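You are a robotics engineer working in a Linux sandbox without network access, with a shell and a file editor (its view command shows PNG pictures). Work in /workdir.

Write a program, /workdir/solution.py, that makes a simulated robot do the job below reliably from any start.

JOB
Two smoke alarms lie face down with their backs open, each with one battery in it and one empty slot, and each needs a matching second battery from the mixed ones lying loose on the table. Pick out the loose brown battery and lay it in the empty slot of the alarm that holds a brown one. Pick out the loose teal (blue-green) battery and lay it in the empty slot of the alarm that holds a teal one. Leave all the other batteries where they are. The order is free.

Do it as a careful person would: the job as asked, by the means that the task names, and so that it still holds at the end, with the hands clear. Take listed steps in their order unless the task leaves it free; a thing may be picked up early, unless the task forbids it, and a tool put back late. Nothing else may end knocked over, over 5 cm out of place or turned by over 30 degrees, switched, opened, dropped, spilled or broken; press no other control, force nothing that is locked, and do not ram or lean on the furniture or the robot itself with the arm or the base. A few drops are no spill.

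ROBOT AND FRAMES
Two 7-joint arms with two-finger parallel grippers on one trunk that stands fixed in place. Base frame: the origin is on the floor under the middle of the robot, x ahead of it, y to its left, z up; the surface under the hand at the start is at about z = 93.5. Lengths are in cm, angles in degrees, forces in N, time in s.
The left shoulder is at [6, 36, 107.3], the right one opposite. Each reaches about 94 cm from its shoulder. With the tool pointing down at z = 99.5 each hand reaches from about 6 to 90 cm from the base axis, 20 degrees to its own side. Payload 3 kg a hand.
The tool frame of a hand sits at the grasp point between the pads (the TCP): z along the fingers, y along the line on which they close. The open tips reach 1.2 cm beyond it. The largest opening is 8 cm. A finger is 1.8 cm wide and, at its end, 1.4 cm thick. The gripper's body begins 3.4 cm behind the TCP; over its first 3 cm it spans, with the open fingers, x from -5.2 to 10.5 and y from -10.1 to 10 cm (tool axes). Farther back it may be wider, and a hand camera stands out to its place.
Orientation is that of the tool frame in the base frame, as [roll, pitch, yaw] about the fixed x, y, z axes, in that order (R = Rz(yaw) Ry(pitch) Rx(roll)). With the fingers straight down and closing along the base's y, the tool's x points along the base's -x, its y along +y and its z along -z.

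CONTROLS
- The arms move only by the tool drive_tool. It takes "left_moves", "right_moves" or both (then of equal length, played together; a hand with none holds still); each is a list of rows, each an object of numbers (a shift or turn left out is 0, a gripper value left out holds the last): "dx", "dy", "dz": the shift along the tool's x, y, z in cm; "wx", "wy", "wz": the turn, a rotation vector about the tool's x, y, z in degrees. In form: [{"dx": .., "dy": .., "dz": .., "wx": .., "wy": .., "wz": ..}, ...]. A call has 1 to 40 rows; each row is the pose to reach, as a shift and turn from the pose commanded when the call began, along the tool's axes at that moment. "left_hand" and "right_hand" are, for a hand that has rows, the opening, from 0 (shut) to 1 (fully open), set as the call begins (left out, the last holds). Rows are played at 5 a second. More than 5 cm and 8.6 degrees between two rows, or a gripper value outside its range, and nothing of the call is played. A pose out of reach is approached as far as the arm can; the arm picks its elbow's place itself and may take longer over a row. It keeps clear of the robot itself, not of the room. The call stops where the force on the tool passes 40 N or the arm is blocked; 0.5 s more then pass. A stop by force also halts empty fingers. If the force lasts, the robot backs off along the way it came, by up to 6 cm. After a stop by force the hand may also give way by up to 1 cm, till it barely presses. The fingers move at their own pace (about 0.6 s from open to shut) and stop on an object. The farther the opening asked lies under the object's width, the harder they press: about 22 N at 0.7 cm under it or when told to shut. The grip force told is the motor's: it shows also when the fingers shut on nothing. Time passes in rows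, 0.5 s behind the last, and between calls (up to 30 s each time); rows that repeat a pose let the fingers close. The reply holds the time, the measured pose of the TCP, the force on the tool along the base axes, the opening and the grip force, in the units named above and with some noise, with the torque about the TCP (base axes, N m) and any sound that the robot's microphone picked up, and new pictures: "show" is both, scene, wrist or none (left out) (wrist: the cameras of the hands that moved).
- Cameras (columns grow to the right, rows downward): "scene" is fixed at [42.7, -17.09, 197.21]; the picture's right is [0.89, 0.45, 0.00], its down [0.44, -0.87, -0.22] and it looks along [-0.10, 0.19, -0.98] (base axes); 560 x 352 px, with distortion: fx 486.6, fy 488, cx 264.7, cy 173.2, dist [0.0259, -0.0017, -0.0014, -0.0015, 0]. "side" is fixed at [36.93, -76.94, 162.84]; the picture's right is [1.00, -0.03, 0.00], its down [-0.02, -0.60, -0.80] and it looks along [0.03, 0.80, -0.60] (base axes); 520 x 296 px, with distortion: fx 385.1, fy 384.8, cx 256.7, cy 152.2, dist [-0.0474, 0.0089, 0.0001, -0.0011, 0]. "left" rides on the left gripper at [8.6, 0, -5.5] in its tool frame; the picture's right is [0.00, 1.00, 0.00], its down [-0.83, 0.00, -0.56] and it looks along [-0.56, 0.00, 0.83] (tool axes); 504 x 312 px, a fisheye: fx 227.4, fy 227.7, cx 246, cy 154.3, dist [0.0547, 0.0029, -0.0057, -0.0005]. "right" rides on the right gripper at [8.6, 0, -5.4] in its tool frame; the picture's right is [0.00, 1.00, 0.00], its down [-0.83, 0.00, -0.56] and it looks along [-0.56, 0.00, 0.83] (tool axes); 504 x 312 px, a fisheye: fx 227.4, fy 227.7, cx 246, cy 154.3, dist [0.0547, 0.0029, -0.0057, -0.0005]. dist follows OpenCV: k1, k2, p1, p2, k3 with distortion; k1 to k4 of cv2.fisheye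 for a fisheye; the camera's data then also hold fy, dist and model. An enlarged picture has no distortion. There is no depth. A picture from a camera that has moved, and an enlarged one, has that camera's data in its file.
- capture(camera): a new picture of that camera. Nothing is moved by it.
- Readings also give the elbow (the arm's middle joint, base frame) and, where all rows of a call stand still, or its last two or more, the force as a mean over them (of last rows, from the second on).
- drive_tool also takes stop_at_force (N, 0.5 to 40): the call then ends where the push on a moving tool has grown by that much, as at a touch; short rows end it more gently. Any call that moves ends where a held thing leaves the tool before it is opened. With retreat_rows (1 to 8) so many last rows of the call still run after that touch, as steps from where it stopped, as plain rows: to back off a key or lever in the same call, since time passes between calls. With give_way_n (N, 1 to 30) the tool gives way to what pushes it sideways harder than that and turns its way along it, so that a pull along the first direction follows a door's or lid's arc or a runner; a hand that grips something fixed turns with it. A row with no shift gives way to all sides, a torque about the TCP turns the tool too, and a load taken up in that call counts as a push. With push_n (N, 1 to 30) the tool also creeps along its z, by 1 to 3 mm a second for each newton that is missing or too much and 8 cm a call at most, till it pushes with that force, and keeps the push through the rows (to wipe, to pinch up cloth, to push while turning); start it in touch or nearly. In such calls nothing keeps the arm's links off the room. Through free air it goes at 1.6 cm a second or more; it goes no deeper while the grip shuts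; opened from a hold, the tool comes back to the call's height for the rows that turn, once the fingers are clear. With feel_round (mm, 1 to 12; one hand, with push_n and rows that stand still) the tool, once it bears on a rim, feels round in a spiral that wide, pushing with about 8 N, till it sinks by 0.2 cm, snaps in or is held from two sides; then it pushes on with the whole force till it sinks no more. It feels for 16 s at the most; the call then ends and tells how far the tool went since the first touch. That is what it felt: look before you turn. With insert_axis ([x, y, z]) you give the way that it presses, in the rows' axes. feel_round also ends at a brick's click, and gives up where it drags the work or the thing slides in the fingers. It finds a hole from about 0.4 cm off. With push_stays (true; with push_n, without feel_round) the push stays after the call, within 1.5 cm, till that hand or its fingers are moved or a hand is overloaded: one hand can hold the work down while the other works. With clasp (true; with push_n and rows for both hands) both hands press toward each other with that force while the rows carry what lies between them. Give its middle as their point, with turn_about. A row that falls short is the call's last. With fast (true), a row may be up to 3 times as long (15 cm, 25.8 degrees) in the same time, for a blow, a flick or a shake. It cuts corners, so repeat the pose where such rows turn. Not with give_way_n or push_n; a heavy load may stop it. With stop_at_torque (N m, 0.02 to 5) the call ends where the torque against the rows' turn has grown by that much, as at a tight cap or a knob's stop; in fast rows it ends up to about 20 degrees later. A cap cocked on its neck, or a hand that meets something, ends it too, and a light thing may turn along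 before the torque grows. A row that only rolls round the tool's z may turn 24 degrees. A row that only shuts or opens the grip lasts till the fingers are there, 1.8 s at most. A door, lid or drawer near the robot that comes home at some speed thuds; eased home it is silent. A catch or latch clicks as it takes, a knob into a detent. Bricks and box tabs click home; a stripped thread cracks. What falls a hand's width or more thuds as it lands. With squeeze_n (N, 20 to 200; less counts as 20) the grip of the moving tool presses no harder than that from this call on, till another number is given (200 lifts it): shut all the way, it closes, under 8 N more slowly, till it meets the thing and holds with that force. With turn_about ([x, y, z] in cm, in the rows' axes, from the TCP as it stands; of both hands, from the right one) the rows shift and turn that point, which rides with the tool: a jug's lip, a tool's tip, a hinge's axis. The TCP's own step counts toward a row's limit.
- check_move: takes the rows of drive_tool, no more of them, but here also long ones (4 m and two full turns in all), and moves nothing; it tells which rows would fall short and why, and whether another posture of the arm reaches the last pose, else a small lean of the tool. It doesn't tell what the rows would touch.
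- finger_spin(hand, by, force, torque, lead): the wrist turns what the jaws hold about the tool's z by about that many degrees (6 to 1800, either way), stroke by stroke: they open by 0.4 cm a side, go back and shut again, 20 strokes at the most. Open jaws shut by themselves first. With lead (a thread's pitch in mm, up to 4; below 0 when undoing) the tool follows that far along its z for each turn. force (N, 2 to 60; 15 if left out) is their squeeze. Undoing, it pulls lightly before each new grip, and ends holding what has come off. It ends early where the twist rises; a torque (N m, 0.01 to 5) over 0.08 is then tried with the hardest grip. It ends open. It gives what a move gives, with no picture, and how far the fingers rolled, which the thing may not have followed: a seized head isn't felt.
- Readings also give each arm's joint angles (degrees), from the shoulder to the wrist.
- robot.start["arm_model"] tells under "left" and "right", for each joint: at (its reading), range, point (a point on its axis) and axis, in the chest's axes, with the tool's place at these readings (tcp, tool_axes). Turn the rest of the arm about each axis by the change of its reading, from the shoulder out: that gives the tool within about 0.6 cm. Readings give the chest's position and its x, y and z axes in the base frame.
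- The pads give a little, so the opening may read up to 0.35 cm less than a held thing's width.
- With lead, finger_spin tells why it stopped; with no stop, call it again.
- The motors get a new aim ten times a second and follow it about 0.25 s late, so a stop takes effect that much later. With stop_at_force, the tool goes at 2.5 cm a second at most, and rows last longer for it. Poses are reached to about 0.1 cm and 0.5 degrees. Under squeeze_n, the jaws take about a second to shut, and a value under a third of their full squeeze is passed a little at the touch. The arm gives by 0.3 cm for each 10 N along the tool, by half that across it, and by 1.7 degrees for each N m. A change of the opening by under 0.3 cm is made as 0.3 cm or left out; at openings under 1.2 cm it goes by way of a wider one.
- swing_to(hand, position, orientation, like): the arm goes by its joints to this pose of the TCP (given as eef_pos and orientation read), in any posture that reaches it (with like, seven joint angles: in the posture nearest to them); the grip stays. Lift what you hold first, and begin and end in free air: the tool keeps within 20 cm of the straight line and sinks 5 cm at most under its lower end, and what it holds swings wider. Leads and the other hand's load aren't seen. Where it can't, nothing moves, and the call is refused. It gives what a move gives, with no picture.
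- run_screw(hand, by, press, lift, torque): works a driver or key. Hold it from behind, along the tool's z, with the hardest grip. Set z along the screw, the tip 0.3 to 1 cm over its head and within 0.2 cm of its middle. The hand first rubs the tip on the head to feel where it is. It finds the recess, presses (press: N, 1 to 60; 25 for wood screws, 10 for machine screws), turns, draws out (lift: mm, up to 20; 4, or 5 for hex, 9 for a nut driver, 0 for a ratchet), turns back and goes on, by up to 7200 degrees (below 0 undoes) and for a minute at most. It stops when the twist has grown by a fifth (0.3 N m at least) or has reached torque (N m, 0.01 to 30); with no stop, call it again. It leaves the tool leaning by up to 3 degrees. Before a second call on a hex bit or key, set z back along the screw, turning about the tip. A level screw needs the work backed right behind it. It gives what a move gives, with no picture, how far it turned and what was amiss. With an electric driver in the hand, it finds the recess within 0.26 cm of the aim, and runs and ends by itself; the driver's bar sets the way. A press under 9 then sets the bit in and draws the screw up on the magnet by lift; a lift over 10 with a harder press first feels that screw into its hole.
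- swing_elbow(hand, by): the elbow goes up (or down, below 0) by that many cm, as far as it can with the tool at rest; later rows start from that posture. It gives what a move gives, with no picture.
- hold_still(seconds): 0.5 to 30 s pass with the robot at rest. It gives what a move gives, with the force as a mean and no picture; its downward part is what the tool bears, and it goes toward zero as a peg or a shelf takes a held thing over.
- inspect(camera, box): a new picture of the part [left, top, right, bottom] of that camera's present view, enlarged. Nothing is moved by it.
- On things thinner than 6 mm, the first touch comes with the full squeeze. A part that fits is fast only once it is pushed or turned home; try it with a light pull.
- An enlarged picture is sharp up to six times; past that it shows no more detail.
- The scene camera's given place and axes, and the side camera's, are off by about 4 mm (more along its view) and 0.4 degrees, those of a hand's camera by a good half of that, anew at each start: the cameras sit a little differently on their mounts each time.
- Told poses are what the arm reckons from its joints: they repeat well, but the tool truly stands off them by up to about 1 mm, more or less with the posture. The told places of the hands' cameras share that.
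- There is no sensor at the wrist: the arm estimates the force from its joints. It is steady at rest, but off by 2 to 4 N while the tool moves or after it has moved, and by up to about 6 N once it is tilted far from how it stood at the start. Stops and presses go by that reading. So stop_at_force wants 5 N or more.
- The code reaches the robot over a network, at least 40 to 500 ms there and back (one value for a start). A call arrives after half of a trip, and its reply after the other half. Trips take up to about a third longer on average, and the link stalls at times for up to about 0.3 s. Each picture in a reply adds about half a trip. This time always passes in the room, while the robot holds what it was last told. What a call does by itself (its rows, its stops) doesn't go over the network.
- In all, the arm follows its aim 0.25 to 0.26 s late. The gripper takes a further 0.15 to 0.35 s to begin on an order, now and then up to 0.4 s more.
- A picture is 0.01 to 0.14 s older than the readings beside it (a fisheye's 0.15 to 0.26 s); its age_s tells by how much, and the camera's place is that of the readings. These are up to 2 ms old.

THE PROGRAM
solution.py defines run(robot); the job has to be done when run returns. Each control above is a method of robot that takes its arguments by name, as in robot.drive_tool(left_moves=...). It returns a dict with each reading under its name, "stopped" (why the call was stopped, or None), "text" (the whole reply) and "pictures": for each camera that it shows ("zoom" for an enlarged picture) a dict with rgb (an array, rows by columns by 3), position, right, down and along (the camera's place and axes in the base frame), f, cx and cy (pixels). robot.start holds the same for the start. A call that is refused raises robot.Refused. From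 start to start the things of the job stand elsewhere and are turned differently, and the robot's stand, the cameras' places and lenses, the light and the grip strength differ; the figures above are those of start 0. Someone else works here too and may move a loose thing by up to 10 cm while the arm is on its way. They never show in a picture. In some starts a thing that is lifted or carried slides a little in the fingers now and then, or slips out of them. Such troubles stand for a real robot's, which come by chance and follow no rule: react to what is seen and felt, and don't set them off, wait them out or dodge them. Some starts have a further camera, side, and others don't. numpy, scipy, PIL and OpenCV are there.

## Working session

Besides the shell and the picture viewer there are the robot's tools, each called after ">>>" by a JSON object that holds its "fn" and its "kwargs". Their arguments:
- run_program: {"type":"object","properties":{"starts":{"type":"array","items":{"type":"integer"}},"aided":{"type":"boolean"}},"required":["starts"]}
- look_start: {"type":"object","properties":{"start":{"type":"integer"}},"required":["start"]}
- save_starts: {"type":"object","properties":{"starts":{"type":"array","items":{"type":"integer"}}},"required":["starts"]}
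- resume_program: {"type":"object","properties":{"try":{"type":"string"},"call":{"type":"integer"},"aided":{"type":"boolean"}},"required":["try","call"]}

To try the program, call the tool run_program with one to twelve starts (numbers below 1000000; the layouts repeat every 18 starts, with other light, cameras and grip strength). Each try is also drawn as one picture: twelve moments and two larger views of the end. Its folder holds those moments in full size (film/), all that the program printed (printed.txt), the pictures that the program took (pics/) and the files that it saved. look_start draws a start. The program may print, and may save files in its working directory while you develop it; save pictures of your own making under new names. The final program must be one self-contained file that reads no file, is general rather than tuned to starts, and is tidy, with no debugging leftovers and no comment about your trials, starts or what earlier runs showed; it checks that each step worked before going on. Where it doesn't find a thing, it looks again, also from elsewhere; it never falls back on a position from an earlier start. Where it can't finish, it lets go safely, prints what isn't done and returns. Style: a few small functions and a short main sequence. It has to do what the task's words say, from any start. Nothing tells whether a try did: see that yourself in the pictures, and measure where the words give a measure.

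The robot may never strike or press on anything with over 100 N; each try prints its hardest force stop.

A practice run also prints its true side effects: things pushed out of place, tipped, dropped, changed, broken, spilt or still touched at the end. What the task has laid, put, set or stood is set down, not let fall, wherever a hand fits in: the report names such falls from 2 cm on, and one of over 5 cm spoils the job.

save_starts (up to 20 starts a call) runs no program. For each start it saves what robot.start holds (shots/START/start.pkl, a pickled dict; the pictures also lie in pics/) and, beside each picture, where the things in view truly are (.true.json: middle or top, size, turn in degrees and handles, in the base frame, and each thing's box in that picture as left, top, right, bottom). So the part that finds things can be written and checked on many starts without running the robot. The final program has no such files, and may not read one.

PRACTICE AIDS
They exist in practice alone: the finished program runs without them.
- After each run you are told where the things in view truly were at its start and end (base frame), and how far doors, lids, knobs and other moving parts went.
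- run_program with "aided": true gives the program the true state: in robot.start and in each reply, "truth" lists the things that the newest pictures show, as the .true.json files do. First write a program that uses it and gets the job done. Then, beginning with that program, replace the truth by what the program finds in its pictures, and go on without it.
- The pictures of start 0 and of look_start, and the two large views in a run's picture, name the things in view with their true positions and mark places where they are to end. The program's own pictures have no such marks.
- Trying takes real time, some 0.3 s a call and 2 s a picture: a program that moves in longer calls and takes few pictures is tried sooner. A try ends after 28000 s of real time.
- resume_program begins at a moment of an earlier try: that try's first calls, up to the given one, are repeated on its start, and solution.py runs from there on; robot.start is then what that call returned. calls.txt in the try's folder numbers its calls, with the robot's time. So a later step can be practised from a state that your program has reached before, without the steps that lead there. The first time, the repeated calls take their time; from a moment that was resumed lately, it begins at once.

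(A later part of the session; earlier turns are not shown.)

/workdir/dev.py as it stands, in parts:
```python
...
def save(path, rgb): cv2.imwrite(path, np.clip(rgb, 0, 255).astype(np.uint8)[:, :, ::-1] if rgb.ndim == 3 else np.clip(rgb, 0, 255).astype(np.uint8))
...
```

View /workdir/runs/021_start90001/film.png

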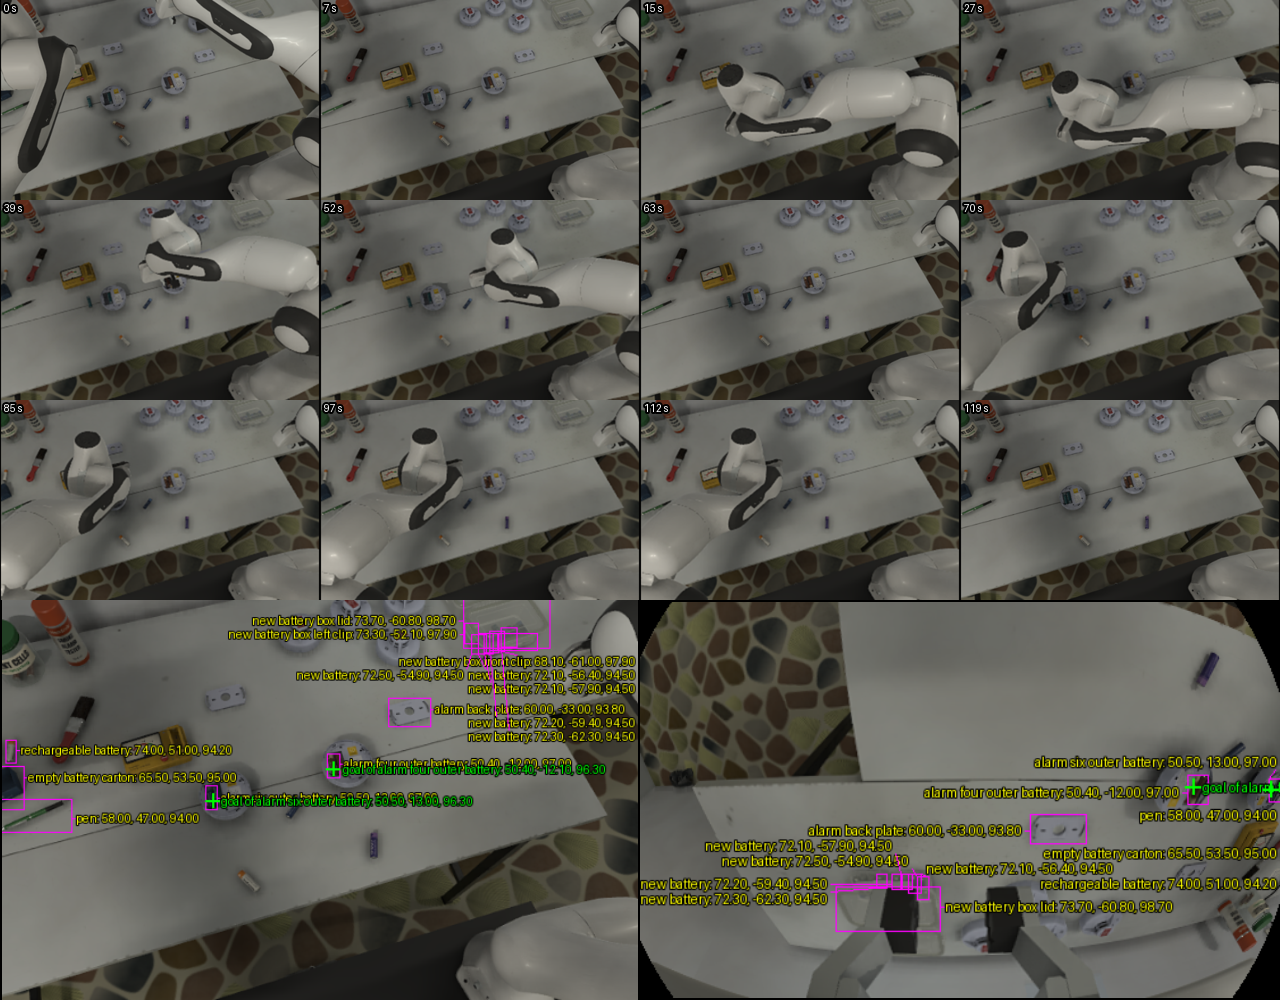

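```bash
cd /workdir && python3 - <<'E'
import glob, os, json
from PIL import Image, ImageDraw
runs=sorted(glob.glob('runs/021_*'))
W,H=320,250
sheet=Image.new('RGB',(4*W,5*H))
for i,r in enumerate(runs):
    ps=sorted(glob.glob(r+'/pics/*.png'))
    names=[os.path.basename(p) for p in ps]
    # last zoom before the second round's scene picture, and the very last zoom
    scenes=[k for k,n in enumerate(names) if 'scene' in n and int(n[:3])>30]
    first=[k for k in range(scenes[0]) if 'zoom' in names[k]][-1]
    last=[k for k,n in enumerate(names) if 'zoom' in n][-1]
    for j,k in enumerate((first,last)):
        im=Image.open(ps[k]).convert('RGB'); im.thumbnail((W,H))
        x,y=((i%2)*2+j)*W,(i//2)*H
        sheet.paste(im,(x,y)); ImageDraw.Draw(sheet).text((x+3,y+3),r.split('start')[1]+' '+names[k],fill=(255,255,0))
sheet.save('v/final021.png')
E
```

```text
(no output)
```

View /workdir/v/final021.png

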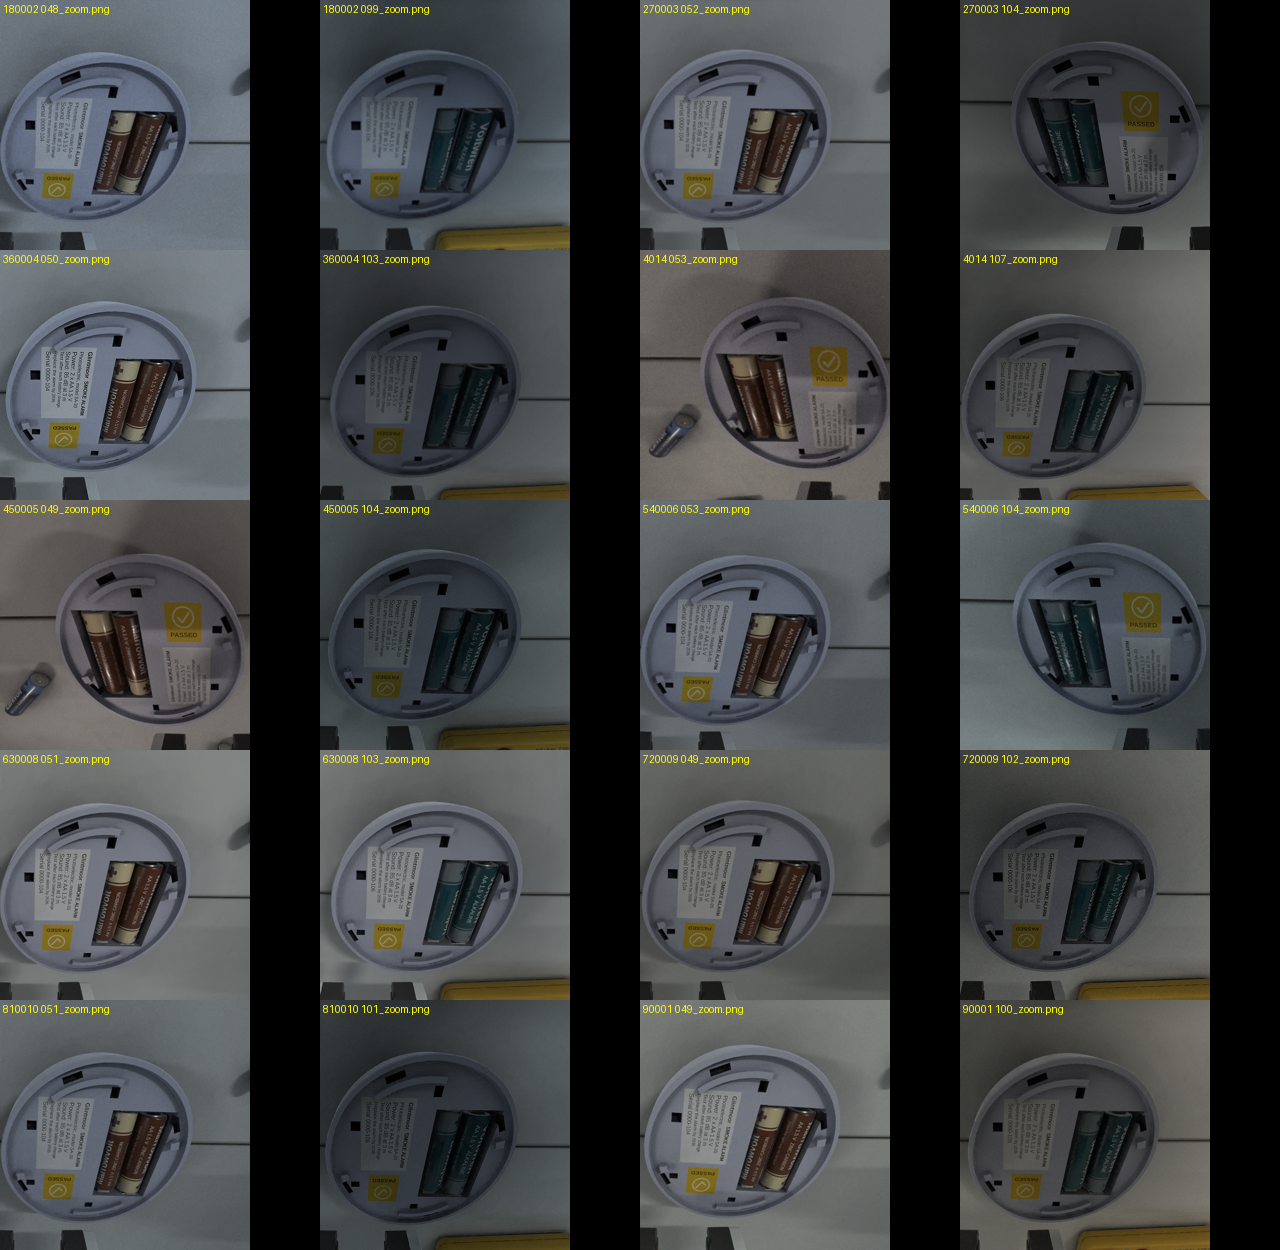

